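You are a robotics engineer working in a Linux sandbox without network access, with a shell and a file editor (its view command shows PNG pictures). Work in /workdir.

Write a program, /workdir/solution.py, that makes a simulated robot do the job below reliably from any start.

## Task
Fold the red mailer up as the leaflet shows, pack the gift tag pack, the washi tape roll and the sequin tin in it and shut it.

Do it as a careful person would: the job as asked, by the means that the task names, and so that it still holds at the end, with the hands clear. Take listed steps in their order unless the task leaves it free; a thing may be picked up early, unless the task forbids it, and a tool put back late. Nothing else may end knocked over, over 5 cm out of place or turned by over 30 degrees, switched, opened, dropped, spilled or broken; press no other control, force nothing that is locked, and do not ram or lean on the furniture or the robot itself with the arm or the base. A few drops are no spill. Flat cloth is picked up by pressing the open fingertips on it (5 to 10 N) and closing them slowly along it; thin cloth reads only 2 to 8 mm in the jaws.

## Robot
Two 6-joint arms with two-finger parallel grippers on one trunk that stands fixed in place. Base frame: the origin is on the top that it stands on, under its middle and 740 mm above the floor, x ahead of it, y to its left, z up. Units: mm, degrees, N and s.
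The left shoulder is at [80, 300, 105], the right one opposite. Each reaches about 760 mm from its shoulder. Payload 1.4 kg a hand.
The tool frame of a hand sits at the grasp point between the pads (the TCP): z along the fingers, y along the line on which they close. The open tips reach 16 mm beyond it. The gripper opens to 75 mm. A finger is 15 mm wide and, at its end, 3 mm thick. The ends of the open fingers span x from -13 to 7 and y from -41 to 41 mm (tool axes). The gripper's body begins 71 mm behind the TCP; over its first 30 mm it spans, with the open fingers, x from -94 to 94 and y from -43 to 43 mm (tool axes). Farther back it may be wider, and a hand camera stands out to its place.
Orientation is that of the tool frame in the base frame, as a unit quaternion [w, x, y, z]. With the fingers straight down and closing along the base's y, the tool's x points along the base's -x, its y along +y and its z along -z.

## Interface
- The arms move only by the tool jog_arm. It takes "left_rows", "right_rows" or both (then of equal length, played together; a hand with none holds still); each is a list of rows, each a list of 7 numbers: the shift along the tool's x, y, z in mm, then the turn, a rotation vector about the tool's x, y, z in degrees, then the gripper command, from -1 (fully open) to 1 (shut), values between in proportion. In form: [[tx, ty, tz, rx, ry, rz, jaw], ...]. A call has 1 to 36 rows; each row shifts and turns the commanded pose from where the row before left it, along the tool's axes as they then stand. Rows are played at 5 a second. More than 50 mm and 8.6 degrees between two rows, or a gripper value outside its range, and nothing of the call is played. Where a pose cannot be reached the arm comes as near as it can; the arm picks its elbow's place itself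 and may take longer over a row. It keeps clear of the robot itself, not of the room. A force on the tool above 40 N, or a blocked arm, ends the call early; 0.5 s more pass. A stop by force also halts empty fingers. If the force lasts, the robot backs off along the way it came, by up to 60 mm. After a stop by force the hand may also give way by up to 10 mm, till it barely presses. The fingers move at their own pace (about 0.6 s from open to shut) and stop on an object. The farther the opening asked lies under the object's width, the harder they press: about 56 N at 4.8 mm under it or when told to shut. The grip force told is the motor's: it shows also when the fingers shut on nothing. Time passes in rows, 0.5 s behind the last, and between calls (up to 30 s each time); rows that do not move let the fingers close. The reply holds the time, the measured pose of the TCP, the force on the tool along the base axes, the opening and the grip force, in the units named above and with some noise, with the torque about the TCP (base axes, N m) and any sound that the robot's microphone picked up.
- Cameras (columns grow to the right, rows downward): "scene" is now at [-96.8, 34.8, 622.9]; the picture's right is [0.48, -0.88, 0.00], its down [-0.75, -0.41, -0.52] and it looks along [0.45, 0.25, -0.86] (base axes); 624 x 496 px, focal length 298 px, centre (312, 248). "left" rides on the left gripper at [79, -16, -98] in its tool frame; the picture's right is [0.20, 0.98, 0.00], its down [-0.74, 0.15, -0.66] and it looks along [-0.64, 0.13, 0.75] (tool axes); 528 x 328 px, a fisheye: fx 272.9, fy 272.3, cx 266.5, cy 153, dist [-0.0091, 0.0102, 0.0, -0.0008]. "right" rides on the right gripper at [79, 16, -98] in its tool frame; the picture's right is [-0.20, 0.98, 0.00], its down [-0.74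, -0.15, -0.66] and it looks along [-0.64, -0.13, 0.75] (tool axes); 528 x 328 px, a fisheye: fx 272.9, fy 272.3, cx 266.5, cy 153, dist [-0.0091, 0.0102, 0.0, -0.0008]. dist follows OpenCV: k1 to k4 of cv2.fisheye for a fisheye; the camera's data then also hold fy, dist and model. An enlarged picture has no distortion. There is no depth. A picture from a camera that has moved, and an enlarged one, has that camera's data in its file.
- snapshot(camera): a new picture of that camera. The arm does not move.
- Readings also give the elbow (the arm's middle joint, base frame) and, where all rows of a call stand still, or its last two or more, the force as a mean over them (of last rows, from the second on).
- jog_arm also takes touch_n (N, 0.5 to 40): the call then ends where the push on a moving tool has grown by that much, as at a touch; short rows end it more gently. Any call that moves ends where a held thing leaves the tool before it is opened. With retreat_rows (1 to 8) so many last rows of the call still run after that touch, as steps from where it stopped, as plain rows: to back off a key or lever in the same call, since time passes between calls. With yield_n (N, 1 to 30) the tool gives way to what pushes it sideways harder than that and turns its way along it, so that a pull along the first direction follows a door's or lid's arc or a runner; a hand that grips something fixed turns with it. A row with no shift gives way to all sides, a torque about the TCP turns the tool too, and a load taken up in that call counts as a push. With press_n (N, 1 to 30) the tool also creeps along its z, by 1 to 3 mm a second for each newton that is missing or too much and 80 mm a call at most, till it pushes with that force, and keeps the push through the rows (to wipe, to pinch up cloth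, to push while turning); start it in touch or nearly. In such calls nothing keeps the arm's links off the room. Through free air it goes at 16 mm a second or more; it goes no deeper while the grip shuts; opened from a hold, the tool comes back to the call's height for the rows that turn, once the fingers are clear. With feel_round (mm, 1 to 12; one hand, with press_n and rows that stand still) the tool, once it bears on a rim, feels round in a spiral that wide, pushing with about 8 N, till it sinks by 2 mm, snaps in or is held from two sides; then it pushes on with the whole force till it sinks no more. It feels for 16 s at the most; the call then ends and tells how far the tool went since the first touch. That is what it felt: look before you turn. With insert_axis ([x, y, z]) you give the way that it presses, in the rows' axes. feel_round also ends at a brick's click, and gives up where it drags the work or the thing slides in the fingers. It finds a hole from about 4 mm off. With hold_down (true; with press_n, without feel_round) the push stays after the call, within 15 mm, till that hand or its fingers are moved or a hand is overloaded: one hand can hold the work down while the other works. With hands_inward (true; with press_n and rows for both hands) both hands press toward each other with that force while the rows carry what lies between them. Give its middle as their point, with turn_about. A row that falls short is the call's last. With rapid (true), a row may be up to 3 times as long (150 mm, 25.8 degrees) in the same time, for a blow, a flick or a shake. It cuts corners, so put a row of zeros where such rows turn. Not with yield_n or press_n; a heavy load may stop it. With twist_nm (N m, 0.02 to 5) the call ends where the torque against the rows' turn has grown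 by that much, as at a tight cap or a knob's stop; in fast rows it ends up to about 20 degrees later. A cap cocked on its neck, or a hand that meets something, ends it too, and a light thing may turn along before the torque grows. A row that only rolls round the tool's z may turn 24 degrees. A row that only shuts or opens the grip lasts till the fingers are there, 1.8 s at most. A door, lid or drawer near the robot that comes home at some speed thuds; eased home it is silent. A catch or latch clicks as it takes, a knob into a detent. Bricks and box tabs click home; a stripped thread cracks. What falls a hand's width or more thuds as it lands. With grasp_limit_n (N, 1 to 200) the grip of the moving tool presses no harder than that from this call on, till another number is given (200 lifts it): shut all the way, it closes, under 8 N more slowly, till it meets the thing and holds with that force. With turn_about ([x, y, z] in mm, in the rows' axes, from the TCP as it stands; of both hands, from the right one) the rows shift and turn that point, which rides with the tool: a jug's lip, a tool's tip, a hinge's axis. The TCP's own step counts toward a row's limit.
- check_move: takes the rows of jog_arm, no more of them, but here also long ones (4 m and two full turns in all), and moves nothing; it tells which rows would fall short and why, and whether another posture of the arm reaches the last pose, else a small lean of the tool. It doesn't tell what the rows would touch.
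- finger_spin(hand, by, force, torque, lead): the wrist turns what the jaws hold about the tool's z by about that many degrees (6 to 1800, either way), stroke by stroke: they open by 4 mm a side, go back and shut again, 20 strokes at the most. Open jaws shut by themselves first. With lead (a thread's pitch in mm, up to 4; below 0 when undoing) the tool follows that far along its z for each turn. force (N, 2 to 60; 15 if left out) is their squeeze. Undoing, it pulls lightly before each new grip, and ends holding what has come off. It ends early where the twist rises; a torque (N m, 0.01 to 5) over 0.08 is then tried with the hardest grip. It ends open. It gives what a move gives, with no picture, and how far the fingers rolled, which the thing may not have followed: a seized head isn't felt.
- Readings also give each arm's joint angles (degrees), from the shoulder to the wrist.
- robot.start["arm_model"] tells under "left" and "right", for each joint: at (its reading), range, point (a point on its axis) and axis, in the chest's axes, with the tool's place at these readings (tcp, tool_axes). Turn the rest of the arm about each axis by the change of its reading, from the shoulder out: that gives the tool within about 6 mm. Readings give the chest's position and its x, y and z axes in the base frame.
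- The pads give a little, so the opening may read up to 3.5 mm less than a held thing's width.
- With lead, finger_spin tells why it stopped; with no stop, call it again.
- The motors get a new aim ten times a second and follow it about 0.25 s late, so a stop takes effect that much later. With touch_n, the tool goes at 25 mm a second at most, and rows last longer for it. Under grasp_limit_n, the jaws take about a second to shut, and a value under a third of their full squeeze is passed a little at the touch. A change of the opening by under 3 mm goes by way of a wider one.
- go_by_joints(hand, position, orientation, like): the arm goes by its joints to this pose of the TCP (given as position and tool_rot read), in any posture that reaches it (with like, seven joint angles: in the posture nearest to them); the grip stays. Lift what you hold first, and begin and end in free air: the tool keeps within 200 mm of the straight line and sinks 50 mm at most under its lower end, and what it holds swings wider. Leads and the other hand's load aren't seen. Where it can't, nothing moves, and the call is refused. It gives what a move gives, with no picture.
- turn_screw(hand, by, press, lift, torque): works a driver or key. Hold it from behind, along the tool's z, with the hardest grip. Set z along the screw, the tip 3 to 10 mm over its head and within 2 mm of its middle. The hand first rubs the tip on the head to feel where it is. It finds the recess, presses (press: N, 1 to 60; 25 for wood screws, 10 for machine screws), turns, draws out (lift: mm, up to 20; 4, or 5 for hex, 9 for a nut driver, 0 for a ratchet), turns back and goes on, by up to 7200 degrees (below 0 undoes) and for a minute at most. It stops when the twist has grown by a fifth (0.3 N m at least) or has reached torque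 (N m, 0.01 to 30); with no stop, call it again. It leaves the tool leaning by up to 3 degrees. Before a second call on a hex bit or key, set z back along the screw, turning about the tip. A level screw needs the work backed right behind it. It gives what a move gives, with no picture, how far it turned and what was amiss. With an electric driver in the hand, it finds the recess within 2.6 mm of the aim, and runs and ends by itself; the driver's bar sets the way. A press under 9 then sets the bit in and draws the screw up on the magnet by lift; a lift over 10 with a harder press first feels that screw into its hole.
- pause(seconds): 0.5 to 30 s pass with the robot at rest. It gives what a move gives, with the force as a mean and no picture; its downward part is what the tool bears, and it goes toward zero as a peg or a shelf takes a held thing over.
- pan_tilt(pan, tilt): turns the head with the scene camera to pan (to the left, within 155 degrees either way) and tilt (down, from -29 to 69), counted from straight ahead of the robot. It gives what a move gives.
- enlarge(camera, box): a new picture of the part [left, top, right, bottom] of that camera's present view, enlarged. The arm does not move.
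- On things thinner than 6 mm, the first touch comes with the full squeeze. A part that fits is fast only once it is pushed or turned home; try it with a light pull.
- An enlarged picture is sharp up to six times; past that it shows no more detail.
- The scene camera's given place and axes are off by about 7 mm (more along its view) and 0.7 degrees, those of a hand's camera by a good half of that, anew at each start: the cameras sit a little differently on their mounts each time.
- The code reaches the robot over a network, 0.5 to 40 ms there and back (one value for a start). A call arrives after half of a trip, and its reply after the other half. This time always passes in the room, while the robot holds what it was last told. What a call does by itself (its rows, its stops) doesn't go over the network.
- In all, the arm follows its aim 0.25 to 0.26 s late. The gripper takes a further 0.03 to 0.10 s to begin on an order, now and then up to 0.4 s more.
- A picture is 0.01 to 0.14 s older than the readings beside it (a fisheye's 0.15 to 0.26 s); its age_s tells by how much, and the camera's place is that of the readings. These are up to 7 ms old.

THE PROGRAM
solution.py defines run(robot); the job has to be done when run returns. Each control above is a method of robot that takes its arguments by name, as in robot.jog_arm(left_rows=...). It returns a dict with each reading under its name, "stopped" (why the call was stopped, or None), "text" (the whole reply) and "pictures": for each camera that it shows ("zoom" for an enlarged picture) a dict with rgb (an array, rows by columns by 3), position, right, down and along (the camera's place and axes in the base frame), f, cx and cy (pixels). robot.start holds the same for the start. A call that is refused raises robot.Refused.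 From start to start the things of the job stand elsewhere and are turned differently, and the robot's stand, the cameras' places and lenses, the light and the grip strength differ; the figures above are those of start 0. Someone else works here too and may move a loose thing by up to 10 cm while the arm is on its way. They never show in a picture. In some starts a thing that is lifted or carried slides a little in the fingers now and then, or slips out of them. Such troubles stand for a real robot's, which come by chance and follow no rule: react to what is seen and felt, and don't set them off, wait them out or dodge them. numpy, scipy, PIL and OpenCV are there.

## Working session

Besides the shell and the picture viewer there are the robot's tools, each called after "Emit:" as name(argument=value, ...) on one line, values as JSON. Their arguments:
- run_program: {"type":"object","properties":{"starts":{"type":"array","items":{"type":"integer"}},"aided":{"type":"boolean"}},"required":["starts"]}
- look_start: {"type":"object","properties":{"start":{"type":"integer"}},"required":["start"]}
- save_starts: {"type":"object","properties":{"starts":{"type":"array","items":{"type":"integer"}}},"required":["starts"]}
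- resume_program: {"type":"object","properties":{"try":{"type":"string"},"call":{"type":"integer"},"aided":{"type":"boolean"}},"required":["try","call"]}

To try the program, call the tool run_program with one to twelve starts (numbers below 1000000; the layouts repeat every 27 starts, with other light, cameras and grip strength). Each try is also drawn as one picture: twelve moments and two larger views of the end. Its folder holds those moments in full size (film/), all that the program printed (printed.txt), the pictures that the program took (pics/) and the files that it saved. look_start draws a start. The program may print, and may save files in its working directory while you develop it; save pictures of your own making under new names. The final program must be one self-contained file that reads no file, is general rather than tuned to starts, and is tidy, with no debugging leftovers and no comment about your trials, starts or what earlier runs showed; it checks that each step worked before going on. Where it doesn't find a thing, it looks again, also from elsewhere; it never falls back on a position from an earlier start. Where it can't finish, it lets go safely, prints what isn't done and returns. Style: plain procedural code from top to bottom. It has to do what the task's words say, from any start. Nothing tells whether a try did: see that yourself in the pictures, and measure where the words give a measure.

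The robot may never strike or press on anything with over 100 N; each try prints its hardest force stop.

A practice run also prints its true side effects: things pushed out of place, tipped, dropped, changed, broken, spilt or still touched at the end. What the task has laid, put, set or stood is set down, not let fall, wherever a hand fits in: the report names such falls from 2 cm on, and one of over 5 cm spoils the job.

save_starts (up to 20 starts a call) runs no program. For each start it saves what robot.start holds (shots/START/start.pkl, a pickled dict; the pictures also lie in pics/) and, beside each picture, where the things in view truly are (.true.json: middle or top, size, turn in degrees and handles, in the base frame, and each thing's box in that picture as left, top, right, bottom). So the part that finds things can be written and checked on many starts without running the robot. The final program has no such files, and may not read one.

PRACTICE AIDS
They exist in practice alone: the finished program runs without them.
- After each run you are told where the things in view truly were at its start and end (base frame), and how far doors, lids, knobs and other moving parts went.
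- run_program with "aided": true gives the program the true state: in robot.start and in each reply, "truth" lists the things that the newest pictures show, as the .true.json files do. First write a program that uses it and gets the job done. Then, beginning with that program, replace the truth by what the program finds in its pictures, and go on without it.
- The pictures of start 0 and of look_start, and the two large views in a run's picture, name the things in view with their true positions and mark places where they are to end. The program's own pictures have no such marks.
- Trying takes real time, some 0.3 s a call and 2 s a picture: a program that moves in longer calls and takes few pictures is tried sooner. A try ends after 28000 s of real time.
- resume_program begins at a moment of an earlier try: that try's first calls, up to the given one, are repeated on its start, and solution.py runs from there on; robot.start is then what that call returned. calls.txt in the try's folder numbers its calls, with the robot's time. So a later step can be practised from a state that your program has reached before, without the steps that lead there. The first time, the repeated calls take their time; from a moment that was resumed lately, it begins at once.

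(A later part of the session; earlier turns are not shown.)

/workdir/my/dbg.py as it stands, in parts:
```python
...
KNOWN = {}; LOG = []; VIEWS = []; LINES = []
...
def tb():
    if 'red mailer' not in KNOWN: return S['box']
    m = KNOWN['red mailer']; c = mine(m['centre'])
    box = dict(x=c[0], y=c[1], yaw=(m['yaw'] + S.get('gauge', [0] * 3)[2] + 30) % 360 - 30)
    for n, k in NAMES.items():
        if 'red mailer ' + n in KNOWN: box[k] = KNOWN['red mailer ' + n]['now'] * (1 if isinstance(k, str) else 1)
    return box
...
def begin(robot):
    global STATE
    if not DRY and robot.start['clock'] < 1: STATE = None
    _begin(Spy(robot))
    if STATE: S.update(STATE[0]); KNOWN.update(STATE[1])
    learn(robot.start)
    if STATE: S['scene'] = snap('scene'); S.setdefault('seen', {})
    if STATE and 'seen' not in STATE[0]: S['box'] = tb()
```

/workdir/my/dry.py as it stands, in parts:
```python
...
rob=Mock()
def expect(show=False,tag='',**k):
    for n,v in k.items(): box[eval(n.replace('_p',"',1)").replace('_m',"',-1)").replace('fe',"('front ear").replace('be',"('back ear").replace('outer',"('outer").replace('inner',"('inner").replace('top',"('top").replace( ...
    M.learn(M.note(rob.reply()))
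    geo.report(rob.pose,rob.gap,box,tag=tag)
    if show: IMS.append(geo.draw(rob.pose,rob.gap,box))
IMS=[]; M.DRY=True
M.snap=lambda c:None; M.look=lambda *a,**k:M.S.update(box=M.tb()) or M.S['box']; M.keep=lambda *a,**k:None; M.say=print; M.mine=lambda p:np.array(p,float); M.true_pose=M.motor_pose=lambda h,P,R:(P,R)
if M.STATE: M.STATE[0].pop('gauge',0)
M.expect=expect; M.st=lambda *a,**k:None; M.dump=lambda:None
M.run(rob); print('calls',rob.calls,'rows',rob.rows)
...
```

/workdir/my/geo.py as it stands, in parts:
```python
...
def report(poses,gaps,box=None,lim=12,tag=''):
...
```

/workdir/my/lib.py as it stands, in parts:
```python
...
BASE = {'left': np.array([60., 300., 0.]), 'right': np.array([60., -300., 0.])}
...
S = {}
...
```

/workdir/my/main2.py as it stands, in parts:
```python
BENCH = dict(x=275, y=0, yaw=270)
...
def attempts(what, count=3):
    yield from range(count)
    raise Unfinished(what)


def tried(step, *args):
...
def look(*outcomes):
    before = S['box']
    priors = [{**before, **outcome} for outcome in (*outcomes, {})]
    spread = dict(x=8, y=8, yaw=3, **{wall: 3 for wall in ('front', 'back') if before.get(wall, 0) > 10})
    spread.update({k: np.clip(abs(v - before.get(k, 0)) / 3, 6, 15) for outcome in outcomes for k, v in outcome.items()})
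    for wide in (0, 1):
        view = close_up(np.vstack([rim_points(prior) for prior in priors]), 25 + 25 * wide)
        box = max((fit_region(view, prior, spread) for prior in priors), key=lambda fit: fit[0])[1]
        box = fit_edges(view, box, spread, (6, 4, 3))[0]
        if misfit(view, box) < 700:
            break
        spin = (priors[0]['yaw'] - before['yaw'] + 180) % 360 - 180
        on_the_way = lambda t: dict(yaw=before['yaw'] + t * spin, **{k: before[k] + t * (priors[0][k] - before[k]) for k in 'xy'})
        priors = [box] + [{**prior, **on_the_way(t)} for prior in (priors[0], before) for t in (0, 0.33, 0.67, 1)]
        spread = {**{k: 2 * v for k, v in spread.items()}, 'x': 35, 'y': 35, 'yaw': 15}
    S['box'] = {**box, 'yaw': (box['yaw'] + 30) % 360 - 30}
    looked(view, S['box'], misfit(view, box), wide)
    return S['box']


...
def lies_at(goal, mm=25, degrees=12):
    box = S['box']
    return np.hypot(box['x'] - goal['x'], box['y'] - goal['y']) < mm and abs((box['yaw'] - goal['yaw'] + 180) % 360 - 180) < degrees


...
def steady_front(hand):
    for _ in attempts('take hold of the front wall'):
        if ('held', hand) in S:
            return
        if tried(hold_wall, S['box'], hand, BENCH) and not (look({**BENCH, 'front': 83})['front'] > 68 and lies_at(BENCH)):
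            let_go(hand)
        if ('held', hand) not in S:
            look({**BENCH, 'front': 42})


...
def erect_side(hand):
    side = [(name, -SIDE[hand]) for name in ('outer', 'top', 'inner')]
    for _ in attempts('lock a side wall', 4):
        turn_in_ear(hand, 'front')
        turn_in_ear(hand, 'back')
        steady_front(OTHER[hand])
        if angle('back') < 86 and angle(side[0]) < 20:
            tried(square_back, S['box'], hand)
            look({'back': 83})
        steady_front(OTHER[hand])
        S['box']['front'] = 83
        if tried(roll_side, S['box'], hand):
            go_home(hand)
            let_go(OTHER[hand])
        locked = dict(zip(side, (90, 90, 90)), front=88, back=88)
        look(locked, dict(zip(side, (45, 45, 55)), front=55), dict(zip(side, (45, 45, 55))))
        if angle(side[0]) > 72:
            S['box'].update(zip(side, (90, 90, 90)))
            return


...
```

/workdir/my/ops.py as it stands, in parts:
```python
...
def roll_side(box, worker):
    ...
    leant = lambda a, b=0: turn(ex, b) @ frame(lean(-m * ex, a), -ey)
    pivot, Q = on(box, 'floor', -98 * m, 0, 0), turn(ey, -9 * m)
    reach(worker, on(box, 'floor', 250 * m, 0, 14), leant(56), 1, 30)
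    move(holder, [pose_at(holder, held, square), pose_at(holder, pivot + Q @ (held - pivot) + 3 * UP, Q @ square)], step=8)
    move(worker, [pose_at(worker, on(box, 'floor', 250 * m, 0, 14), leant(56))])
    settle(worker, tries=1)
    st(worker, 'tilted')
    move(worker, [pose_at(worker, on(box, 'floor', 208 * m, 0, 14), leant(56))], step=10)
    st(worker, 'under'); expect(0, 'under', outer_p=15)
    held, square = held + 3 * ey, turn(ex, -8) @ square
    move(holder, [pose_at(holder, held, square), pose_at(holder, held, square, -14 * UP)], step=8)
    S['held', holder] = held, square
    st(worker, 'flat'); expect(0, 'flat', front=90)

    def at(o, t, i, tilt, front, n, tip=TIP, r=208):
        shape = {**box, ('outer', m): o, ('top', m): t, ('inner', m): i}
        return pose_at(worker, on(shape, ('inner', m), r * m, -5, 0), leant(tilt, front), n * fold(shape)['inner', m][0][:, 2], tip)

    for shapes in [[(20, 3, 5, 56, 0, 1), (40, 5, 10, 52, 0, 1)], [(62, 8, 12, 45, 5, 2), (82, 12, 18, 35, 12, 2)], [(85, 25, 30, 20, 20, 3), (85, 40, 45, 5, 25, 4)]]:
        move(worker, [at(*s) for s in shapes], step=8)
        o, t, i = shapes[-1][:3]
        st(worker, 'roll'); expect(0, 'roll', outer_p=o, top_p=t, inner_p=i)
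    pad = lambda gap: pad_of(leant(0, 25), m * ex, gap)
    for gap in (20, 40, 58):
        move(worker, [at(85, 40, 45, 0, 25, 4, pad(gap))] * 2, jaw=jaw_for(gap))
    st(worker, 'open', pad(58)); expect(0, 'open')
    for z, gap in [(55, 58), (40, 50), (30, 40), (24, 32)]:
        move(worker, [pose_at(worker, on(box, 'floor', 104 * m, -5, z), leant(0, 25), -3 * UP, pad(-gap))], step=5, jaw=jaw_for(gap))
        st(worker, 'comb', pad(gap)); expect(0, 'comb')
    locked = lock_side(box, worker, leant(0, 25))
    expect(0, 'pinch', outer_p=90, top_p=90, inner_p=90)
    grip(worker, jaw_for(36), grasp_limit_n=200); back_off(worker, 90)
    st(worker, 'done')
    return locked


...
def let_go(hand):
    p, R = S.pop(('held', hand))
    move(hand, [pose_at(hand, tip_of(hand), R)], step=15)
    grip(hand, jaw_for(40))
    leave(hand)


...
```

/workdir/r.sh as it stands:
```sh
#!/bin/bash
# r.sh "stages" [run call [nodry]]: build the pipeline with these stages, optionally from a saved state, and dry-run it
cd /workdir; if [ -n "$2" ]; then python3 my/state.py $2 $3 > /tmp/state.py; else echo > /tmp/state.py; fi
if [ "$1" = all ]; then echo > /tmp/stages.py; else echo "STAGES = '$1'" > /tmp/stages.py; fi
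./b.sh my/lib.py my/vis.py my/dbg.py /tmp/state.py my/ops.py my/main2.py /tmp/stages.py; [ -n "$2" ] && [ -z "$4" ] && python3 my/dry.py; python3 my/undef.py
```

```bash
cd /workdir; grep -h "^held\|^ear [lr]" runs/068_start1/lines.txt runs/069_start{2,22,5,9}/lines.txt | grep "^held" | awk '{print $7,$8,$9}' | tr '\n' ';'; python3 - <<'E'
def sub(f,a,b,n=1):
    s=open(f).read(); assert s.count(a)>=1,(f,a); open(f,'w').write(s.replace(a,b) if n==0 else s.replace(a,b,n))
M='my/main2.py'
sub(M,"if before.get(wall, 0) > 10})\n","if before.get(wall, 0) > 10})\n    if any(('held', hand) in S for hand in BASE):\n        spread.pop('front', None)\n")
sub(M,"""        if tried(hold_wall, S['box'], hand, BENCH) and not (look({**BENCH, 'front': 83})['front'] > 68 and lies_at(BENCH)):
            let_go(hand)
        if ('held', hand) not in S:
            look({**BENCH, 'front': 42})
""","""        if tried(hold_wall, S['box'], hand, BENCH):
            if look({**BENCH, 'front': 83})['front'] > 66 and lies_at(BENCH):
                S['box']['front'] = 83
                return
            let_go(hand)
        look({**BENCH, 'front': 42})
""")
sub(M,"""    for _ in attempts('take hold of the front wall'):
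        if ('held', hand) in S:
            return
""","""    if ('held', hand) in S:
        return
    for _ in attempts('take hold of the front wall'):
""")
sub(M,"        S['box']['front'] = 83\n        if tried(roll","        if tried(roll")
sub('my/dbg.py',"S['box'] = tb()","S['box'] = tb(); S['turner'] = S.get('W')")
sub('my/dry.py',"M.expect=expect;","M.locate_item=lambda v,n,*a:(1,np.r_[M.KNOWN[n]['centre'][:2],9.],M.KNOWN[n]['yaw'] if 'pack' in n else None); M.expect=expect;")
E
./r.sh "front_up back_up side1 side2 packing wings close" 069_start22 70 2>&1 | cut -c1-170 | grep -v "^spot\|^HOVER" | awk '{printf "%s%s",$0,(/^!!|UNRE|NOT|Trace|Error/?"\n":" | ")}' | cut -c1-6000
```

```text
(272,4,270) F83 B74;(269,-5,270) F84 B86;(273,6,271) F82 B74;(270,7,270) F83 B76;(279,16,269) F48 B80;(295,1,269) F37 B78;(272,2,270) F83 B74;(272,-1,270) F84 B85;(282,18,269) F90 B90;(283,-18,270) F90 B91;(272,5,271) F82 B73;(271,7,270) F82 B75;(280,18,269) F90 B84;(281,-15,270) F90 B84;(273,3,271) F83 B73;(273,-1,270) F83 B75;(282,18,270) F89 B84;(283,-17,270) F89 B90;flip slack 7.909931312187339 [ 0.  0. -1.] | abut | l q=[ -2 -13 114  64   0  -1] sl=24 |  | r q=[ 50  44  69  72   4 -53] sl=16 |  | self l.cam-upper 79 | !! line flip:817<tried:1350<raise_front:1445 right fing-1 z=-8
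0 | flip | l q=[ -2 -13 114  64   0  -1] sl=24 |  | r q=[ 56  28  97  43 -10 -48] sl=45 | fing+1/front -1, fing-1/front -1 | self l.cam-upper 79 | flip | l q=[ -2 -13 114  64   0  -1] sl=24 |  | r q=[ 62  20 117  18 -26 -47] sl=58 | fing+1/front -1, fing-1/front -1 | self l.cam-upper 79 | flip | l q=[ -2 -13 114  64   0  -1] sl=24 |  | r q=[ 67  20 129  -4 -38 -49] sl=46 | fing+1/front -1, fing-1/front -1 | self l.cam-upper 79 | !! line flip:833<tried:1350<raise_front:1445 right fing+1 z=-16
!! line flip:835<tried:1350<raise_front:1445 right fing+1 z=-10
flipped | l q=[ -2 -13 114  64   0  -1] sl=24 |  | r q=[ 55  25  90  48 -15 -51] sl=40 |  | self l.cam-upper 79 | astride | l q=[-46  33  86  61   0  31] sl=27 | fing+1/front 5, fing-1/front 11 | r q=[  0 -15 114  65   0   0] sl=23 |  | self r.cam-upper 74 | gripped | l q=[-49  29  83  68   0  28] sl=20 | fing+1/front 3, fing-1/front -1 | r q=[  0 -15 114  65   0   0] sl=23 |  | self r.cam-upper 74 | carried | l q=[-30   0 119  60   0 -30] sl=28 | fing+1/front 9, fing-1/front 1 | r q=[  0 -15 114  65   0   0] sl=23 |  | self r.cam-upper 74 | left | l q=[-26  -3 114  70   0 -26] sl=18 |  | r q=[  0 -15 114  65   0   0] sl=23 |  | self r.cam-upper 74 | flip slack 7.189289649419663 [ 0.1 -0.  -1. ] | abut | l q=[  0 -15 114  65   0   0] sl=23 |  | r q=[ 24   6 125  41   4  24] sl=47 |  | self l.cam-upper 74 | !! line flip:817<tried:1350<raise_back:1471 right fing-1 z=-9
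0 | flip | l q=[  0 -15 114  65   0   0] sl=23 |  | r q=[ 33  14 116  51 -12  33] sl=37 | fing+1/tuck -1, fing-1/tuck -1 | self l.cam-upper 74 | flip | l q=[  0 -15 114  65   0   0] sl=23 |  | r q=[ 40  23 106  62 -23  41] sl=26 | fing+1/tuck -1, fing-1/tuck -1 | self l.cam-upper 74 | flip | l q=[  0 -15 114  65   0   0] sl=23 |  | r q=[ 45  35  96  75 -32  50] sl=13 | fing+1/tuck -1, fing-1/tuck -1 | self l.cam-upper 74 | !! line flip:833<tried:1350<raise_back:1471 right fing+1 z=-14
!! line flip:835<tried:1350<raise_back:1471 right fing+1 z=-8
flipped | l q=[  0 -15 114  65   0   0] sl=23 |  | r q=[ 31  10 108  66 -18  31] sl=22 |  | self l.cam-upper 74 | hold | l q=[-15   4 139  23 -41 -20] sl=36 | rack/front 4, rack/front ear-1 11, body/front 1, body/front ear-1 10 | r q=[  0 -15 114  65   0   0] sl=23 |  | self r.cam-up | under | l q=[-15   4 139  23 -41 -20] sl=36 | rack/front 4, rack/front ear-1 11, body/front 1, body/front ear-1 10 | r q=[ -8  17 127  51  61 -17] sl=27 |  | self r.cam-u | pinched | l q=[-15   4 139  23 -41 -20] sl=36 | rack/front 4, rack/front ear-1 11, body/front 1, body/front ear-1 10 | r q=[ -9  17 126  54  63 -20] sl=25 | fing+1/tuck 7 | arc | l q=[-15   4 139  23 -41 -20] sl=36 | rack/front 4, rack/front ear-1 11, body/front 1, body/front ear-1 10 | r q=[  2   0 118  59  53   3] sl=29 | fing+1/tuck -1, f | arc | l q=[-15   4 139  23 -41 -20] sl=36 | rack/front 4, rack/front ear-1 11, body/front 1, body/front ear-1 10 | r q=[22  0 96 69 32 26] sl=19 | fing+1/tuck -1, fing-1/ | arc | l q=[-15   4 139  23 -41 -20] sl=36 | rack/front 4, rack/front ear-1 11, body/front 1, body/front ear-1 10 | r q=[36 11 75 76 23 40] sl=12 | fing+1/tuck -1, fing-1/ | off | l q=[-15   4 139  23 -41 -20] sl=36 | rack/front 4, rack/front ear-1 11, body/front 1, body/front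 ear-1 10 | r q=[  2  -1 102  77  45   4] sl=11 |  | self r.cam-upp | low | l q=[-15   4 139  23 -41 -20] sl=36 | rack/front 4, rack/front ear-1 11, body/front 1, body/front ear-1 10 | r q=[-13   6 144  25  70   5] sl=18 |  | self r.cam-upp | lifted | l q=[-15   4 139  23 -41 -20] sl=36 | rack/front 4, rack/front ear-1 11, body/front 1, body/front ear-1 10 | r q=[ 10 -21 158 -27  59  73] sl=17 | fing+1/lid 8,  | down | l q=[-15   4 139  23 -41 -20] sl=36 | rack/front 4, rack/front ear-1 11, body/front 1, body/front ear-1 10 | r q=[ 28  13 153 -46  46  68] sl=22 | fing+1/back -1,  | over | l q=[-15   4 139  23 -41 -20] sl=36 | rack/front 4, rack/front ear-1 11, body/front 1, body/front ear-1 10 | r q=[ 30  14 137 -16  51  52] sl=37 | fing+1/back -1,  | over | l q=[-15   4 139  23 -41 -20] sl=36 | rack/front 4, rack/front ear-1 11, body/front 1, body/front ear-1 10 | r q=[ 33  13 132  -9  46  53] sl=42 | fing+1/back -1,  | over | l q=[-15   4 139  23 -41 -20] sl=36 | rack/front 4, rack/front ear-1 11, body/front 1, body/front ear-1 10 | r q=[ 37  15 126  -2  41  53] sl=47 | fing+1/back -0,  | over | l q=[-15   4 139  23 -41 -20] sl=36 | rack/front 4, rack/lid 8, rack/front ear-1 11, rack/wing-1 9, body/front 1, body/lid 2, body/front ear-1 10, body/wing-1 3, m | over | l q=[-15   4 139  23 -41 -20] sl=36 | fing+1/lid 11, fing+1/wing-1 11, fing-1/lid -1, fing-1/wing-1 2, rack/front 4, rack/lid -1, rack/front ear-1 11, rack/wing-1  | free | l q=[-15   4 139  23 -41 -20] sl=36 | rack/front 4, rack/front ear-1 11, body/front 1, body/front ear-1 10 | r q=[ 13   3 130  29  53  22] sl=35 |  | self l.cam-up | astride | l q=[-29   1 124  54   0 -29] sl=34 | fing+1/front 9 | r q=[  0 -15 114  65   0   0] sl=23 |  | self r.cam-upper 74 | gripped | l q=[-31   1 120  59   0 -31] sl=29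 | fing+1/front 3, fing-1/front -1 | r q=[  0 -15 114  65   0   0] sl=23 |  | self r.cam-upper 74 | carried | l q=[-45  -1 122  59   0 -93] sl=25 | fing+1/front 9, fing-1/front 0 | r q=[  0 -15 114  65   0   0] sl=23 |  | self r.cam-upper 74 | left | l q=[-45  -7 118  69   0 -93] sl=19 |  | r q=[  0 -15 114  65   0   0] sl=23 |  | self r.cam-upper 74 | astride | l q=[-53   0 125  54   0  79] sl=34 | fing-1/front 9 | r q=[  0 -15 114  65   0   0] sl=23 |  | self r.cam-upper 74 | gripped | l q=[-53   1 119  59   0  79] sl=29 | fing+1/front -1, fing-1/front 3 | r q=[  0 -15 114  65   0   0] sl=23 |  | self r.cam-upper 74 | carried | l q=[-65  19  98  63   0  25] sl=25 | fing+1/front 0, fing-1/front 9 | r q=[  0 -15 114  65   0   0] sl=23 |  | self r.cam-upper 74 | left | l q=[-68  16  93  71   0  22] sl=17 |  | r q=[  0 -15 114  65   0   0] sl=23 |  | self r.cam-upper 74 | astride | l q=[-57  -8 136  25 -17  29] sl=39 |  | r q=[  0 -15 114  65   0   0] sl=23 |  | self r.cam-upper 74 | held | l q=[-58 -10 137  22 -11  31] sl=38 | fing+1/front -1, fing-1/front -1 | r q=[  0 -15 114  65   0   0] sl=23 |  | self r.cam-upper 74 | by | l q=[-58 -10 137  22 -11  31] sl=38 | fing+1/front -1, fing-1/front -1 | r q=[ 16 -33 158  35  51 -64] sl=17 | fing-1/front ear+1 6 | self r.cam-base 56 | ear | l q=[-58 -10 137  22 -11  31] sl=38 | fing+1/front -1, fing-1/front -1 | r q=[ 16 -19 149  28  51 -63] sl=26 | fing+1/front ear+1 -1, fing-1/front ear+1 -1 | self l | ear | l q=[-58 -10 137  22 -11  31] sl=38 | fing+1/front -1, fing-1/front -1 | r q=[ 24 -15 147  18  48 -53] sl=28 | fing+1/front ear+1 -1, fing-1/front ear+1 -1 | self l | ear | l q=[-58 -10 137  22 -11  31] sl=38 | fing+1/front -1, fing-1/front -1 | r q=[ 34 -16 150   8  42 -41] sl=25 | fing+1/front 12, fing+1/front ear+1 -1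, fing-1/front  | free | l q=[-58 -10 137  22 -11  31] sl=38 | fing+1/front -1, fing-1/front -1 | r q=[  3 -14 137  52  54 -84] sl=34 |  | self r.body-upper 115 | by | l q=[-58 -10 137  22 -11  31] sl=38 | fing+1/front -1, fing-1/front -1 | r q=[  1  25 114  39  56   3] sl=32 | fing+1/back ear+1 8, fing-1/back ear+1 9 | self l.cam- | ear | l q=[-58 -10 137  22 -11  31] sl=38 | fing+1/front -1, fing-1/front -1 | r q=[  4  10 134  21  54  19] sl=34 | fing+1/back ear+1 -1, fing-1/back ear+1 -1 | self l.c | ear | l q=[-58 -10 137  22 -11  31] sl=38 | fing+1/front -1, fing-1/front -1 | r q=[ 15  -9 158 -15  36  61] sl=17 | fing+1/back ear+1 -1, fing-1/back ear+1 -1 | self l.b | ear | l q=[-58 -10 137  22 -11  31] sl=38 | fing+1/front -1, fing-1/front -1 | r q=[ 28  -7 160 -27  17  78] sl=15 | fing+1/back 10, fing+1/back ear+1 -1, fing-1/front ea | free | l q=[-58 -10 137  22 -11  31] sl=38 | fing+1/front -1, fing-1/front -1 | r q=[ -6  -5 140  34  55  14] sl=33 |  | self r.cam-upper 75 | behind | l q=[-58 -10 137  22 -11  31] sl=38 | fing+1/front -1, fing-1/front -1 | r q=[ 10  27 111  25  59  19] sl=29 |  | self l.cam-upper 117 | 
roll | l q=[-53  -6 132  27 -19  33] sl=43 | fing+1/front -1, fing-1/front -1 | r q=[ 52  -3 115  48 -16  48] sl=40 | fing+1/inner+1 -1, fing-1/inner+1 -1 | self l.body-r | open | l q=[-53  -6 132  27 -19  33] sl=43 | fing+1/front -1, fing-1/front -1 | r q=[ 50  -5 116  52 -19  48] sl=36 | fing+1/inner+1 -1 | self l.body-r.body 27 | comb | l q=[-53  -6 132  27 -19  33] sl=43 | fing+1/front -1, fing-1/front -1 | r q=[ 53   0 118  47 -20  50] sl=41 | fing+1/inner+1 -1, fing-1/front ear+1 6, fing-1/back | comb | l q=[-53  -6 132  27 -19  33] sl=43 | fing+1/front -1, fing-1/front -1 | r q=[ 52   0 121  43 -19  49] sl=45 | fing+1/inner+1 -1, fing-1/front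 ear+1 6, fing-1/back | comb | l q=[-53  -6 132  27 -19  33] sl=43 | fing+1/front -1, fing-1/front -1 | r q=[ 51   0 124  40 -19  49] sl=48 | fing+1/inner+1 -1, fing-1/front ear+1 6, fing-1/back | comb | l q=[-53  -6 132  27 -19  33] sl=43 | fing+1/front -1, fing-1/front -1 | r q=[ 51  -1 126  39 -19  48] sl=49 | fing+1/inner+1 -1, fing-1/front ear+1 6, fing-1/back | pinch | l q=[-53  -6 132  27 -19  33] sl=43 | fing+1/front -1, fing-1/front -1 | r q=[ 50   1 130  32 -19  47] sl=45 | fing+1/front ear+1 0, fing+1/back ear+1 1, fing+1/o | !! ['play', 'swing', 'reach', 'hold_wall'] right sweeps ('wing', 1) 8 row 11
!! ['play', 'swing', 'reach', 'hold_wall'] right sweeps ('top', 1) 11 row 16
astride | l q=[  0 -15 114  65   0   0] sl=23 |  | r q=[ 53  -6 134  26  18 -32] sl=41 |  | self l.cam-upper 74 | held | l q=[  0 -15 114  65   0   0] sl=23 |  | r q=[ 58 -10 137  22  11 -31] sl=38 | fing+1/front -1, fing-1/front -1 | self l.cam-upper 74 | by | l q=[-16 -33 158  35 -51  64] sl=17 | fing+1/front ear-1 6 | r q=[ 58 -10 137  22  11 -31] sl=38 | fing+1/front -1, fing-1/front -1 | self l.cam-base 56 | ear | l q=[-16 -19 149  28 -51  63] sl=26 | fing+1/front ear-1 -1, fing-1/front ear-1 -1 | r q=[ 58 -10 137  22  11 -31] sl=38 | fing+1/front -1, fing-1/front -1 | self l | ear | l q=[-24 -15 147  18 -48  53] sl=28 | fing+1/front ear-1 -1, fing-1/front ear-1 -1 | r q=[ 58 -10 137  22  11 -31] sl=38 | fing+1/front -1, fing-1/front -1 | self l | ear | l q=[-34 -16 150   8 -42  41] sl=25 | fing+1/front ear-1 -1, fing-1/front 12, fing-1/front ear-1 -1 | r q=[ 58 -10 137  22  11 -31] sl=38 | fing+1/front -1, fing-1/ | free | l q=[ -3 -14 137  52 -54  84] sl=34 |  | r q=[ 58 -10 137  22  11 -31] sl=38 | fing+1/front -1, fing-1/front -1 | self l.body-upper 115 | by | l q=[ -1  24 114  39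 -56  -3] sl=32 | fing+1/back ear-1 9, fing-1/back ear-1 9 | r q=[ 58 -10 137  22  11 -31] sl=38 | fing+1/front -1, fing-1/front -1 | self r.cam- | ear | l q=[ -4   9 135  20 -54 -19] sl=34 | fing+1/back ear-1 -1, fing-1/back ear-1 -1 | r q=[ 58 -10 137  22  11 -31] sl=38 | fing+1/front -1, fing-1/front -1 | self l.c | ear | l q=[-15  -9 159 -16 -36 -61] sl=16 | fing+1/back ear-1 -1, fing-1/back ear-1 -1 | r q=[ 58 -10 137  22  11 -31] sl=38 | fing+1/front -1, fing-1/front -1 | self l.c | ear | l q=[-28  -7 160 -28 -16 -79] sl=15 | fing+1/back 12, fing+1/front ear-1 7, fing+1/back ear-1 -1, fing-1/back 8, fing-1/back ear-1 -1, body/wing-1 5 | r q=[ 58 -10  | free | l q=[  6  -5 141  33 -55 -14] sl=33 |  | r q=[ 58 -10 137  22  11 -31] sl=38 | fing+1/front -1, fing-1/front -1 | self l.cam-upper 72 | behind | l q=[-10  27 111  25 -59 -19] sl=29 |  | r q=[ 58 -10 137  22  11 -31] sl=38 | fing+1/front -1, fing-1/front -1 | self r.cam-upper 117 | square | l q=[-11  19 122  20 -58 -21] sl=30 | fing+1/back -1, fing+1/back ear-1 -1, fing-1/back -1, fing-1/lid 10, fing-1/back ear-1 -1, fing-1/wing-1 2, rack/wing-1 1,  | free | l q=[  1  25 109  47 -60   2] sl=28 |  | r q=[ 58 -10 137  22  11 -31] sl=38 | fing+1/front -1, fing-1/front -1 | self r.cam-upper 117 | under | l q=[ 13  18 128  52 -54  22] sl=34 |  | r q=[ 53 -18 144  16  18 -32] sl=31 | fing+1/front -1, fing-1/front -0 | self l.cam-upper 62 | flat | l q=[ 13  18 128  52 -54  22] sl=34 |  | r q=[ 53  -6 132  27  19 -33] sl=43 | fing+1/front -1, fing-1/front -1 | self l.cam-upper 62 | roll | l q=[  4   2 126  57 -52   7] sl=31 |  | r q=[ 53  -6 132  27  19 -33] sl=43 | fing+1/front -1, fing-1/front -1, cam/inner+1 5 | self l.cam-upper 64 | roll | l q=[-25 -13 124  42 -27 -27] sl=46 | fing+1/wing-1 5, fing-1/wing-1 10 | r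 q=[ 53  -6 132  27  19 -33] sl=43 | fing+1/front -1, fing+1/inner+1 11, fing-1/front -1 | roll | l q=[-52  -3 115  48  16 -48] sl=40 |  | r q=[ 53  -6 132  27  19 -33] sl=43 | fing+1/front -1, fing+1/inner+1 2, fing-1/front -1, fing-1/inner+1 -1 | self l.body- | open | l q=[-50  -5 116  52  19 -48] sl=36 |  | r q=[ 53  -6 132  27  19 -33] sl=43 | fing+1/front -1, fing+1/inner+1 2, fing-1/front -1, fing-1/inner+1 -1 | self l.body- | comb | l q=[-53   0 118  47  20 -50] sl=41 | fing+1/front ear-1 6, fing+1/back ear-1 12 | r q=[ 53  -6 132  27  19 -33] sl=43 | fing+1/front -1, fing+1/inner+1 2, fing-1/ | comb | l q=[-52   0 121  43  19 -49] sl=45 | fing+1/front ear-1 6, fing+1/back ear-1 7 | r q=[ 53  -6 132  27  19 -33] sl=43 | fing+1/front -1, fing+1/inner+1 2, fing-1/f | comb | l q=[-51   0 124  40  19 -49] sl=48 | fing+1/front ear-1 6, fing+1/back ear-1 6 | r q=[ 53  -6 132  27  19 -33] sl=43 | fing+1/front -1, fing+1/inner+1 2, fing-1/f | comb | l q=[-51  -1 126  39  19 -48] sl=49 | fing+1/front ear-1 6, fing+1/back ear-1 6 | r q=[ 53  -6 132  27  19 -33] sl=43 | fing+1/front -1, fing+1/inner+1 2, fing-1/f | pinch | l q=[-50   1 130  32  19 -47] sl=45 | fing+1/front ear-1 -1, fing+1/back ear-1 -1, fing-1/front ear-1 0, fing-1/back ear-1 1, rack/front ear-1 8, body/front ear-1 | !! ['play', 'swing', 'reach', 'hold_wall'] right sweeps ('wing', 1) 8 row 11
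!! ['play', 'swing', 'reach', 'hold_wall'] right sweeps ('top', 1) 11 row 16
astride | l q=[  0 -15 114  65   0   0] sl=23 |  | r q=[ 53  -6 134  26  18 -32] sl=41 |  | self l.cam-upper 74 | held | l q=[  0 -15 114  65   0   0] sl=23 |  | r q=[ 58 -10 137  22  11 -31] sl=38 | fing+1/front -1, fing-1/front -1 | self l.cam-upper 74 | behind | l q=[-10  27 111  25 -59 -19] sl=29 |  | r q=[ 58 -10 137  22  11 -31] sl=38 | fing+1/front -1, fing-1/front -1 | self r.cam-upper 117 | square | l q=[-11  19 122  20 -58 -21] sl=30 | fing+1/back -1, fing+1/back ear-1 -1, fing-1/back -1, fing-1/lid 10, fing-1/back ear-1 -1, fing-1/wing-1 2, rack/wing-1 1,  | free | l q=[  1  25 109  47 -60   2] sl=28 |  | r q=[ 58 -10 137  22  11 -31] sl=38 | fing+1/front -1, fing-1/front -1 | self r.cam-upper 117 | under | l q=[ 13  18 128  52 -54  22] sl=34 |  | r q=[ 53 -18 144  16  18 -32] sl=31 | fing+1/front -1, fing-1/front -0 | self l.cam-upper 62 | flat | l q=[ 13  18 128  52 -54  22] sl=34 |  | r q=[ 53  -6 132  27  19 -33] sl=43 | fing+1/front -1, fing-1/front -1 | self l.cam-upper 62 | roll | l q=[  4   2 126  57 -52   7] sl=31 |  | r q=[ 53  -6 132  27  19 -33] sl=43 | fing+1/front -1, fing-1/front -1, cam/inner+1 5 | self l.cam-upper 64 | roll | l q=[-25 -13 124  42 -27 -27] sl=46 | fing+1/wing-1 5, fing-1/wing-1 10 | r q=[ 53  -6 132  27  19 -33] sl=43 | fing+1/front -1, fing+1/inner+1 11, fing-1/front -1 | roll | l q=[-52  -3 115  48  16 -48] sl=40 |  | r q=[ 53  -6 132  27  19 -33] sl=43 | fing+1/front -1, fing+1/inner+1 2, fing-1/front -1, fing-1/inner+1 -1 | self l.body- | open | l q=[-50  -5 116  52  19 -48] sl=36 |  | r q=[ 53  -6 132  27  19 -33] sl=43 | fing+1/front -1, fing+1/inner+1 2, fing-1/front -1, fing-1/inner+1 -1 | self l.body- | comb | l q=[-53   0 118  47  20 -50] sl=41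 | fing+1/front ear-1 6, fing+1/back ear-1 12 | r q=[ 53  -6 132  27  19 -33] sl=43 | fing+1/front -1, fing+1/inner+1 2, fing-1/ | comb | l q=[-52   0 121  43  19 -49] sl=45 | fing+1/front ear-1 6, fing+1/back ear-1 7 | r q=[ 53  -6 132  27  19 -33] sl=43 | fing+1/front -1, fing+1/inner+1 2, fing-1/f | comb | l q=[-51   0 124  40  19 -49] sl=48 | fing+1/front ear-1 6, fing+1/back ear-1 6 | r q=[ 53  -6 132  27  19 -33] sl=43 | fing+1/front -1, fing+1/inner+1 2, fing-1/f | comb | l q=[-51  -1 126  39  19 -48] sl=49 | fing+1/front ear-1 6, fing+1/back ear-1 6 | r q=[ 53  -6 132  27  19 -33] sl=43 | fing+1/front -1, fing+1/inner+1 2, fing-1/f | pinch | l q=[-50   1 130  32  19 -47] sl=45 | fing+1/front ear-1 -1, fing+1/back ear-1 -1, fing-1/front ear-1 0, fing-1/back ear-1 1, rack/front ear-1 8, body/front ear-1 | !! ['play', 'swing', 'reach', 'hold_wall'] right sweeps ('wing', 1) 8 row 11
!! ['play', 'swing', 'reach', 'hold_wall'] right sweeps ('top', 1) 11 row 16
astride | l q=[  0 -15 114  65   0   0] sl=23 |  | r q=[ 53  -6 134  26  18 -32] sl=41 |  | self l.cam-upper 74 | held | l q=[  0 -15 114  65   0   0] sl=23 |  | r q=[ 58 -10 137  22  11 -31] sl=38 | fing+1/front -1, fing-1/front -1 | self l.cam-upper 74 | behind | l q=[-10  27 111  25 -59 -19] sl=29 |  | r q=[ 58 -10 137  22  11 -31] sl=38 | fing+1/front -1, fing-1/front -1 | self r.cam-upper 117 | square | l q=[-11  19 122  20 -58 -21] sl=30 | fing+1/back -1, fing+1/back ear-1 -1, fing-1/back -1, fing-1/lid 10, fing-1/back ear-1 -1, fing-1/wing-1 2, rack/wing-1 1,  | free | l q=[  1  25 109  47 -60   2] sl=28 |  | r q=[ 58 -10 137  22  11 -31] sl=38 | fing+1/front -1, fing-1/front -1 | self r.cam-upper 117 | under | l q=[ 13  18 128  52 -54  22] sl=34 |  | r q=[ 53 -18 144  16  18 -32] sl=31 | fing+1/front -1,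 fing-1/front -0 | self l.cam-upper 62 | flat | l q=[ 13  18 128  52 -54  22] sl=34 |  | r q=[ 53  -6 132  27  19 -33] sl=43 | fing+1/front -1, fing-1/front -1 | self l.cam-upper 62 | roll | l q=[  4   2 126  57 -52   7] sl=31 |  | r q=[ 53  -6 132  27  19 -33] sl=43 | fing+1/front -1, fing-1/front -1, cam/inner+1 5 | self l.cam-upper 64 | roll | l q=[-25 -13 124  42 -27 -27] sl=46 | fing+1/wing-1 5, fing-1/wing-1 10 | r q=[ 53  -6 132  27  19 -33] sl=43 | fing+1/front -1, fing+1/inner+1 11, fing-1/front -1 | roll | l q=[-52  -3 115  48  16 -48] sl=40 |  | r q=[ 53  -6 132  27  19 -33] sl=43 | fing+1/front -1, fing+1/inner+1 2, fing-1/front -1, fing-1/inner+1 -1 | self l.body- | open | l q=[-50  -5 116  52  19 -48] sl=36 |  | r q=[ 53  -6 132  27  19 -33] sl=43 | fing+1/front -1, fing+1/inner+1 2, fing-1/front -1, fing-1/inner+1 -1 | self l.body- | comb | l q=[-53   0 118  47  20 -50] sl=41 | fing+1/front ear-1 6, fing+1/back ear-1 12 | r q=[ 53  -6 132  27  19 -33] sl=43 | fing+1/front -1, fing+1/inner+1 2, fing-1/ | comb | l q=[-52   0 121  43  19 -49] sl=45 | fing+1/front ear-1 6, fing+1/back ear-1 7 | r q=[ 53  -6 132  27  19 -33] sl=43 | fing+1/front -1, fing+1/inner+1 2, fing-1/f | comb | l q=[-51   0 124  40  19 -49] sl=48 | fing+1/front ear-1 6, fing+1/back ear-1 6 | r q=[ 53  -6 132  27  19 -33] sl=43 | fing+1/front -1, fing+1/inner+1 2, fing-1/f | comb | l q=[-51  -1 126  39  19 -48] sl=49 | fing+1/front ear-1 6, fing+1/back ear-1 6 | r q=[ 53  -6 132  27  19 -33] sl=43 | fing+1/front -1, fing+1/inner+1 2, fing-1/f | pinch | l q=[-50   1 130  32  19 -47] sl=45 | fing+1/front ear-1 -1, fing+1/back ear-1 -1, fing-1/front ear-1 0, fing-1/back ear-1 1, rack/front ear-1 8, body/front ear-1 | !! ['play', 'swing', 'reach', 'hold_wall'] right sweeps ('wing', 1) 8 row 11
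!! ['play', 'swing', 'reach', 'hold_wall'] right sweeps ('top', 1) 11 row 16
astride | l q=[  0 -15 114  65   0   0] sl=23 |  | r q=[ 53  -6 134  26  18 -32] sl=41 |  | self l.cam-upper 74 | held | l q=[  0 -15 114  65   0   0] sl=23 |  | r q=[ 58 -10 137  22  11 -31] sl=38 | fing+1/front -1, fing-1/front -1 | self l.cam-upper 74 | behind | l q=[-10  27 111  25 -59 -19] sl=29 |  | r q=[ 58 -10 137  22  11 -31] sl=38 | fing+1/front -1, fing-1/front -1 | self r.cam-upper 117 | square | l q=[-11  19 122  20 -58 -21] sl=30 | fing+1/back -1, fing+1/back ear-1 -1, fing-1/back -1, fing-1/lid 10, fing-1/back ear-1 -1, fing-1/wing-1 2, rack/wing-1 1,  | free | l q=[  1  25 109  47 -60   2] sl=28 |  | r q=[ 58 -10 137  22  11 -31] sl=38 | fing+1/front -1, fing-1/front -1 | self r.cam-upper 117 | under | l q=[ 13  18 128  52 -54  22] sl=34 |  | r q=[ 53 -18 144  16  18 -32] sl=31 | fing+1/front -1, fing-1/front -0 | self l.cam-upper 62 | flat | l q=[ 13  18 128  52 -54  22] sl=34 |  | r q=[ 53  -6 132  27  19 -33] sl=43 | fing+1/front -1, fing-1/front -1 | self l.cam-upper 62 | roll | l q=[  4   2 126  57 -52   7] sl=31 |  | r q=[ 53  -6 132  27  19 -33] sl=43 | fing+1/front -1, fing-1/front -1, cam/inner+1 5 | self l.cam-upper 64 | roll | l q=[-25 -13 124  42 -27 -27] sl=46 | fing+1/wing-1 5, fing-1/wing-1 10 | r q=[ 53  -6 132  27  19 -33] sl=43 | fing+1/front -1, fing+1/inner+1 11, fing-1/front -1 | roll | l q=[-52  -3 115  48  16 -48] sl=40 |  | r q=[ 53  -6 132  27  19 -33] sl=43 | fing+1/front -1, fing+1/inner+1 2, fing-1/front -1, fing-1/inner+1 -1 | self l.body- | open | l q=[-50  -5 116  52  19 -48] sl=36 |  | r q=[ 53  -6 132  27  19 -33] sl=43 | fing+1/front -1, fing+1/inner+1 2, fing-1/front -1, fing-1/inner+1 -1 | self l.body- | comb | l q=[-53   0 118  47  20 -50] sl=41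 | fing+1/front ear-1 6, fing+1/back ear-1 12 | r q=[ 53  -6 132  27  19 -33] sl=43 | fing+1/front -1, fing+1/inner+1 2, fing-1/ | comb | l q=[-52   0 121  43  19 -49] sl=45 | fing+1/front ear-1 6, fing+1/back ear-1 7 | r q=[ 53  -6 132  27  19 -33] sl=43 | fing+1/front -1, fing+1/inner+1 2, fing-1/f | comb | l q=[-51   0 124  40  19 -49] sl=48 | fing+1/front ear-1 6, fing+1/back ear-1 6 | r q=[ 53  -6 132  27  19 -33] sl=43 | fing+1/front -1, fing+1/inner+1 2, fing-1/f | comb | l q=[-51  -1 126  39  19 -48] sl=49 | fing+1/front ear-1 6, fing+1/back ear-1 6 | r q=[ 53  -6 132  27  19 -33] sl=43 | fing+1/front -1, fing+1/inner+1 2, fing-1/f | pinch | l q=[-50   1 130  32  19 -47] sl=45 | fing+1/front ear-1 -1, fing+1/back ear-1 -1, fing-1/front ear-1 0, fing-1/back ear-1 1, rack/front ear-1 8, body/front ear-1 | NOT DONE lock a side wall
NOT DONE lock a side wall
calls 303 rows 1658 | 
```

```bash
cd /workdir; python3 - <<'E'
def sub(f,a,b,n=1):
    s=open(f).read(); assert s.count(a)>=1,(f,a); open(f,'w').write(s.replace(a,b) if n==0 else s.replace(a,b,n))
sub('my/ops.py',"expect(0, 'pinch', outer_p=90, top_p=90, inner_p=90)","expect(0, 'pinch', **{k + '_' + 'pm'[m < 0]: 90 for k in ('outer', 'top', 'inner')})")
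sub('my/ops.py',"expect(0, 'roll', outer_p=o, top_p=t, inner_p=i)","expect(0, 'roll', **{k + '_' + 'pm'[m < 0]: v for k, v in dict(outer=o, top=t, inner=i).items()})")
sub('my/ops.py',"expect(0, 'under', outer_p=15)","expect(0, 'under')")
sub('my/dry.py',"    geo.report(rob.pose,rob.gap,box,tag=tag)","    if __import__('os').environ.get('V'): geo.report(rob.pose,rob.gap,box,tag=tag)")
sub('my/dry.py',"M.say=print;","M.say=lambda *a:a[0] in('UNREACH','SETBACK') and print(*a);")
E
./r.sh "front_up back_up side1 side2 packing wings close" 069_start22 70 2>&1 | cut -c1-150 | head -40; ./r.sh all
```

```text
!! line flip:817<tried:1350<raise_front:1445 right fing-1 z=-8
!! line flip:833<tried:1350<raise_front:1445 right fing+1 z=-16
!! line flip:835<tried:1350<raise_front:1445 right fing+1 z=-10
!! line flip:817<tried:1350<raise_back:1471 right fing-1 z=-9
!! line flip:833<tried:1350<raise_back:1471 right fing+1 z=-14
!! line flip:835<tried:1350<raise_back:1471 right fing+1 z=-8
!! line roll_side:963<tried:1350<erect_side:1529 self l.body-r.body 7
!! ['play', 'swing', 'reach', 'hold_wall'] right sweeps ('wing', 1) 8 row 11
!! ['play', 'swing', 'reach', 'hold_wall'] right sweeps ('top', 1) 11 row 16
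done
calls 309 rows 1840
```

Emit:
run_program(starts=[0,1,2,3,4,5,6,9,10,11,13,14], aided=true)

```text
start 0: the program ran to its end; ended at 550 s after 307 calls; force stops 0; side effects: none; picture: runs/077_start0/film.png
truly, at the start (base frame, mm): red mailer middle [210.0, 154.0, 2.0], turned 111.0 degrees; gift tag pack middle [198.0, 640.0, 14.0], turned 37.0 degrees; red mailer inside top [206.0, 153.0, 3.0], turned 111.0 degrees; washi tape roll middle [248.0, 565.0, 14.0], turned 34.0 degrees; sequin tin middle [299.0, 491.0, 14.0], turned 34.0 degrees; red mailer right front ear middle [252.0, 302.0, 2.0], turned to -0.0 degrees (shut 90.0, open 0.0); red mailer front wall middle [297.0, 188.0, 2.0], turned to 0.0 degrees (shut 90.0, open 0.0); red mailer left front ear middle [340.0, 73.0, 2.0], turned to -0.0 degrees (shut 90.0, open 0.0); red mailer right outer wall middle [163.0, 276.0, 2.0], turned to 0.0 degrees (shut 90.0, open 0.0); red mailer right wall top middle [150.0, 310.0, 2.0], turned to 0.0 degrees (shut 90.0, open 0.0); red mailer right inner wall middle [137.0, 343.0, 2.0], turned to 0.0 degrees (shut 90.0, open 0.0); red mailer left inner wall middle [282.0, -35.0, 2.0], turned to 0.0 degrees (shut 90.0, open 0.0); red mailer left outer wall middle [257.0, 32.0, 2.0], turned to 0.0 degrees (shut 90.0, open 0.0); small kit board middle [248.0, 565.0, 3.0], turned 34.0 degrees; red mailer left wall top middle [269.0, -2.0, 2.0], turned to 0.0 degrees (shut 90.0, open 0.0); red mailer right back ear middle [79.0, 235.0, 2.0], turned to 0.0 degrees (shut 90.0, open 0.0)
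truly, at the end (base frame, mm): red mailer middle [280.0, 6.0, 2.0], turned -90.0 degrees; red mailer inside top [284.0, 6.0, 3.0], turned -90.0 degrees; washi tape roll middle [248.0, 565.0, 14.0], turned 34.0 degrees; sequin tin middle [299.0, 491.0, 14.0], turned 34.0 degrees; red mailer left inner wall middle [282.0, 208.0, 3.0], turned to 0.9 degrees (shut 90.0, open 0.0); red mailer right wall top middle [279.0, -134.0, 55.0], turned to 42.0 degrees (shut 90.0, open 0.0); red mailer left wall top middle [281.0, 173.0, 2.0], turned to 0.8 degrees (shut 90.0, open 0.0); red mailer right inner wall middle [279.0, -104.0, 70.0], turned to 65.8 degrees (shut 90.0, open 0.0); red mailer left outer wall middle [281.0, 137.0, 2.0], turned to 0.0 degrees (shut 90.0, open 0.0); red mailer right lid wing middle [378.0, -106.0, 122.0], turned to 0.8 degrees (shut 90.0, open 0.0); red mailer right outer wall middle [279.0, -113.0, 27.0], turned to 49.8 degrees (shut 90.0, open 0.0); red mailer left lid wing middle [379.0, 117.0, 122.0], turned to 0.2 degrees (shut 90.0, open 0.0); red mailer left back ear middle [352.0, 128.0, 31.0], turned to -0.6 degrees (shut 90.0, open 0.0); red mailer left front ear middle [201.0, 129.0, 26.0], turned to 0.0 degrees (shut 90.0, open 0.0); red mailer right back ear middle [324.0, -92.0, 39.0], turned to 83.9 degrees (shut 90.0, open 0.0); red mailer right front ear middle [221.0, -89.0, 43.0], turned to 89.5 degrees (shut 90.0, open 0.0)
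truly, parts that move: red mailer right front ear turns from 90 (shut) to 0 (open) degrees: -0 at the start, -0 to 161.8 on the way, 89.5 at the end; red mailer front wall turns from 90 (shut) to 0 (open) degrees: 0 at the start, 0 to 90.9 on the way, 53.3 at the end; red mailer left front ear turns from 90 (shut) to 0 (open) degrees: -0 at the start, -0 to 0.1 on the way, 0 at the end; red mailer right outer wall turns from 90 (shut) to 0 (open) degrees: 0 at the start, 0 to 90.5 on the way, 49.8 at the end; red mailer right wall top turns from 90 (shut) to 0 (open) degrees: 0 at the start, -0.1 to 79.4 on the way, 42 at the end; red mailer right inner wall turns from 90 (shut) to 0 (open) degrees: 0 at the start, 0 to 113.4 on the way, 65.8 at the end; red mailer left inner wall turns from 90 (shut) to 0 (open) degrees: 0 at the start, 0 to 1.3 on the way, 0.9 at the end; red mailer left outer wall turns from 90 (shut) to 0 (open) degrees: 0 at the start, 0 to 2.2 on the way, 0 at the end
NOT DONE take hold of the front wall

start 1: the program ran to its end; ended at 782 s after 454 calls; force stops 0; side effects: none; picture: runs/077_start1/film.png
truly, at the start (base frame, mm): red mailer middle [278.0, 143.0, 2.0], turned 99.0 degrees; gift tag pack middle [236.0, 537.0, 14.0], turned -76.0 degrees; red mailer inside top [274.0, 142.0, 3.0], turned 99.0 degrees; washi tape roll middle [147.0, 520.0, 14.0], turned -79.0 degrees; sequin tin middle [59.0, 502.0, 14.0], turned -79.0 degrees; red mailer right front ear middle [350.0, 279.0, 2.0], turned to -0.0 degrees (shut 90.0, open 0.0); red mailer front wall middle [371.0, 158.0, 2.0], turned to 0.0 degrees (shut 90.0, open 0.0); red mailer right outer wall middle [257.0, 272.0, 2.0], turned to 0.0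 degrees (shut 90.0, open 0.0); red mailer right wall top middle [251.0, 308.0, 2.0], turned to 0.0 degrees (shut 90.0, open 0.0); red mailer right inner wall middle [246.0, 343.0, 2.0], turned to 0.0 degrees (shut 90.0, open 0.0); red mailer right back ear middle [167.0, 249.0, 2.0], turned to 0.0 degrees (shut 90.0, open 0.0); red mailer left inner wall middle [311.0, -56.0, 2.0], turned to 0.0 degrees (shut 90.0, open 0.0); red mailer left front ear middle [389.0, 37.0, 2.0], turned to -0.0 degrees (shut 90.0, open 0.0); red mailer back wall middle [185.0, 128.0, 2.0], turned to -0.0 degrees (shut 90.0, open 0.0); red mailer left wall top middle [305.0, -22.0, 2.0], turned to 0.0 degrees (shut 90.0, open 0.0); red mailer left outer wall middle [299.0, 14.0, 2.0], turned to 0.0 degrees (shut 90.0, open 0.0)
truly, at the end (base frame, mm): red mailer middle [279.0, 0.0, 2.0], turned -92.0 degrees; gift tag pack middle [236.0, 537.0, 14.0], turned -76.0 degrees; red mailer inside top [283.0, 0.0, 3.0], turned -92.0 degrees; sequin tin middle [59.0, 502.0, 14.0], turned -79.0 degrees; red mailer left inner wall middle [285.0, 202.0, 3.0], turned to 1.1 degrees (shut 90.0, open 0.0); red mailer right inner wall middle [274.0, -144.0, 62.0], turned to 61.4 degrees (shut 90.0, open 0.0); red mailer right wall top middle [274.0, -159.0, 31.0], turned to 35.5 degrees (shut 90.0, open 0.0); red mailer left wall top middle [284.0, 167.0, 2.0], turned to 1.1 degrees (shut 90.0, open 0.0); red mailer right outer wall middle [275.0, -128.0, 15.0], turned to 24.2 degrees (shut 90.0, open 0.0); red mailer right lid wing middle [375.0, -114.0, 121.0], turned to 0.5 degrees (shut 90.0, open 0.0); red mailer left outer wall middle [283.0, 131.0, 2.0], turned to 0.1 degrees (shut 90.0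, open 0.0); red mailer left front ear middle [202.0, 125.0, 27.0], turned to 0.0 degrees (shut 90.0, open 0.0); red mailer left lid wing middle [382.0, 108.0, 121.0], turned to 0.1 degrees (shut 90.0, open 0.0); red mailer right back ear middle [322.0, -104.0, 39.0], turned to 73.4 degrees (shut 90.0, open 0.0); red mailer left back ear middle [354.0, 121.0, 31.0], turned to -0.6 degrees (shut 90.0, open 0.0); red mailer right front ear middle [218.0, -90.0, 43.0], turned to 96.3 degrees (shut 90.0, open 0.0)
truly, parts that move: red mailer right front ear turns from 90 (shut) to 0 (open) degrees: -0 at the start, -0 to 164.7 on the way, 96.3 at the end; red mailer front wall turns from 90 (shut) to 0 (open) degrees: 0 at the start, 0 to 92.2 on the way, 55.7 at the end; red mailer right outer wall turns from 90 (shut) to 0 (open) degrees: 0 at the start, 0 to 90.5 on the way, 24.2 at the end; red mailer right wall top turns from 90 (shut) to 0 (open) degrees: 0 at the start, 0 to 77.6 on the way, 35.5 at the end; red mailer right inner wall turns from 90 (shut) to 0 (open) degrees: 0 at the start, 0 to 115.6 on the way, 61.4 at the end; red mailer right back ear turns from 90 (shut) to 0 (open) degrees: 0 at the start, -10.4 to 147.1 on the way, 73.4 at the end; red mailer left inner wall turns from 90 (shut) to 0 (open) degrees: 0 at the start, 0 to 2 on the way, 1.1 at the end; red mailer left front ear turns from 90 (shut) to 0 (open) degrees: -0 at the start, -0 to 0.1 on the way, 0 at the end
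NOT DONE lock a side wall

start 2: the program ran to its end; ended at 836 s after 468 calls; force stops 0; side effects: none; picture: runs/077_start2/film.png
truly, at the start (base frame, mm): red mailer middle [231.0, 154.0, 2.0], turned 89.0 degrees; gift tag pack middle [265.0, 661.0, 14.0], turned -44.0 degrees; red mailer inside top [227.0, 154.0, 3.0], turned 89.0 degrees; washi tape roll middle [199.0, 600.0, 14.0], turned -47.0 degrees; sequin tin middle [133.0, 538.0, 14.0], turned -47.0 degrees; red mailer right front ear middle [325.0, 275.0, 2.0], turned to -0.0 degrees (shut 90.0, open 0.0); red mailer front wall middle [325.0, 153.0, 2.0], turned to 0.0 degrees (shut 90.0, open 0.0); red mailer right outer wall middle [233.0, 285.0, 2.0], turned to 0.0 degrees (shut 90.0, open 0.0); red mailer right wall top middle [233.0, 320.0, 2.0], turned to 0.0 degrees (shut 90.0, open 0.0); red mailer right inner wall middle [234.0, 356.0, 2.0], turned to 0.0 degrees (shut 90.0, open 0.0); red mailer right back ear middle [140.0, 277.0, 2.0], turned to 0.0 degrees (shut 90.0, open 0.0); red mailer left front ear middle [323.0, 30.0, 2.0], turned to -0.0 degrees (shut 90.0, open 0.0); red mailer back wall middle [137.0, 155.0, 2.0], turned to -0.0 degrees (shut 90.0, open 0.0); red mailer left inner wall middle [229.0, -49.0, 2.0], turned to 0.0 degrees (shut 90.0, open 0.0); red mailer left outer wall middle [230.0, 23.0, 2.0], turned to 0.0 degrees (shut 90.0, open 0.0); red mailer left wall top middle [230.0, -13.0, 2.0], turned to 0.0 degrees (shut 90.0, open 0.0)
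truly, at the end (base frame, mm): red mailer middle [268.0, -14.0, 2.0], turned -112.0 degrees; red mailer inside top [271.0, -15.0, 3.0], turned -112.0 degrees; sequin tin middle [238.0, -39.0, 11.0], turned -140.0 degrees; red mailer right wall top middle [232.0, -102.0, 67.0], turned to 79.8 degrees (shut 90.0, open 0.0); red mailer right outer wall middle [231.0, -105.0, 34.0], turned to 89.7 degrees (shut 90.0, open 0.0); red mailer right inner wall middle [234.0, -99.0, 36.0], turned to 99.5 degrees (shut 90.0, open 0.0); red mailer right lid wing middle [236.0, -94.0, 40.0], turned to 92.0 degrees (shut 90.0, open 0.0); red mailer left front ear middle [268.0, 88.0, 36.0], turned to 89.9 degrees (shut 90.0, open 0.0); red mailer left wall top middle [303.0, 75.0, 67.0], turned to 82.8 degrees (shut 90.0, open 0.0); red mailer left outer wall middle [304.0, 78.0, 34.0], turned to 89.6 degrees (shut 90.0, open 0.0); red mailer right front ear middle [198.0, -88.0, 36.0], turned to 89.6 degrees (shut 90.0, open 0.0); red mailer left inner wall middle [302.0, 71.0, 35.0], turned to 96.5 degrees (shut 90.0, open 0.0); red mailer left lid wing middle [300.0, 66.0, 40.0], turned to 92.0 degrees (shut 90.0, open 0.0); red mailer back wall middle [324.0, -36.0, 34.0], turned to 91.2 degrees (shut 90.0, open 0.0); red mailer lid middle [268.0, -14.0, 64.0], turned to 91.0 degrees (shut 90.0, open 0.0); red mailer front wall middle [207.0, 10.0, 34.0], turned to 83.7 degrees (shut 90.0, open 0.0)
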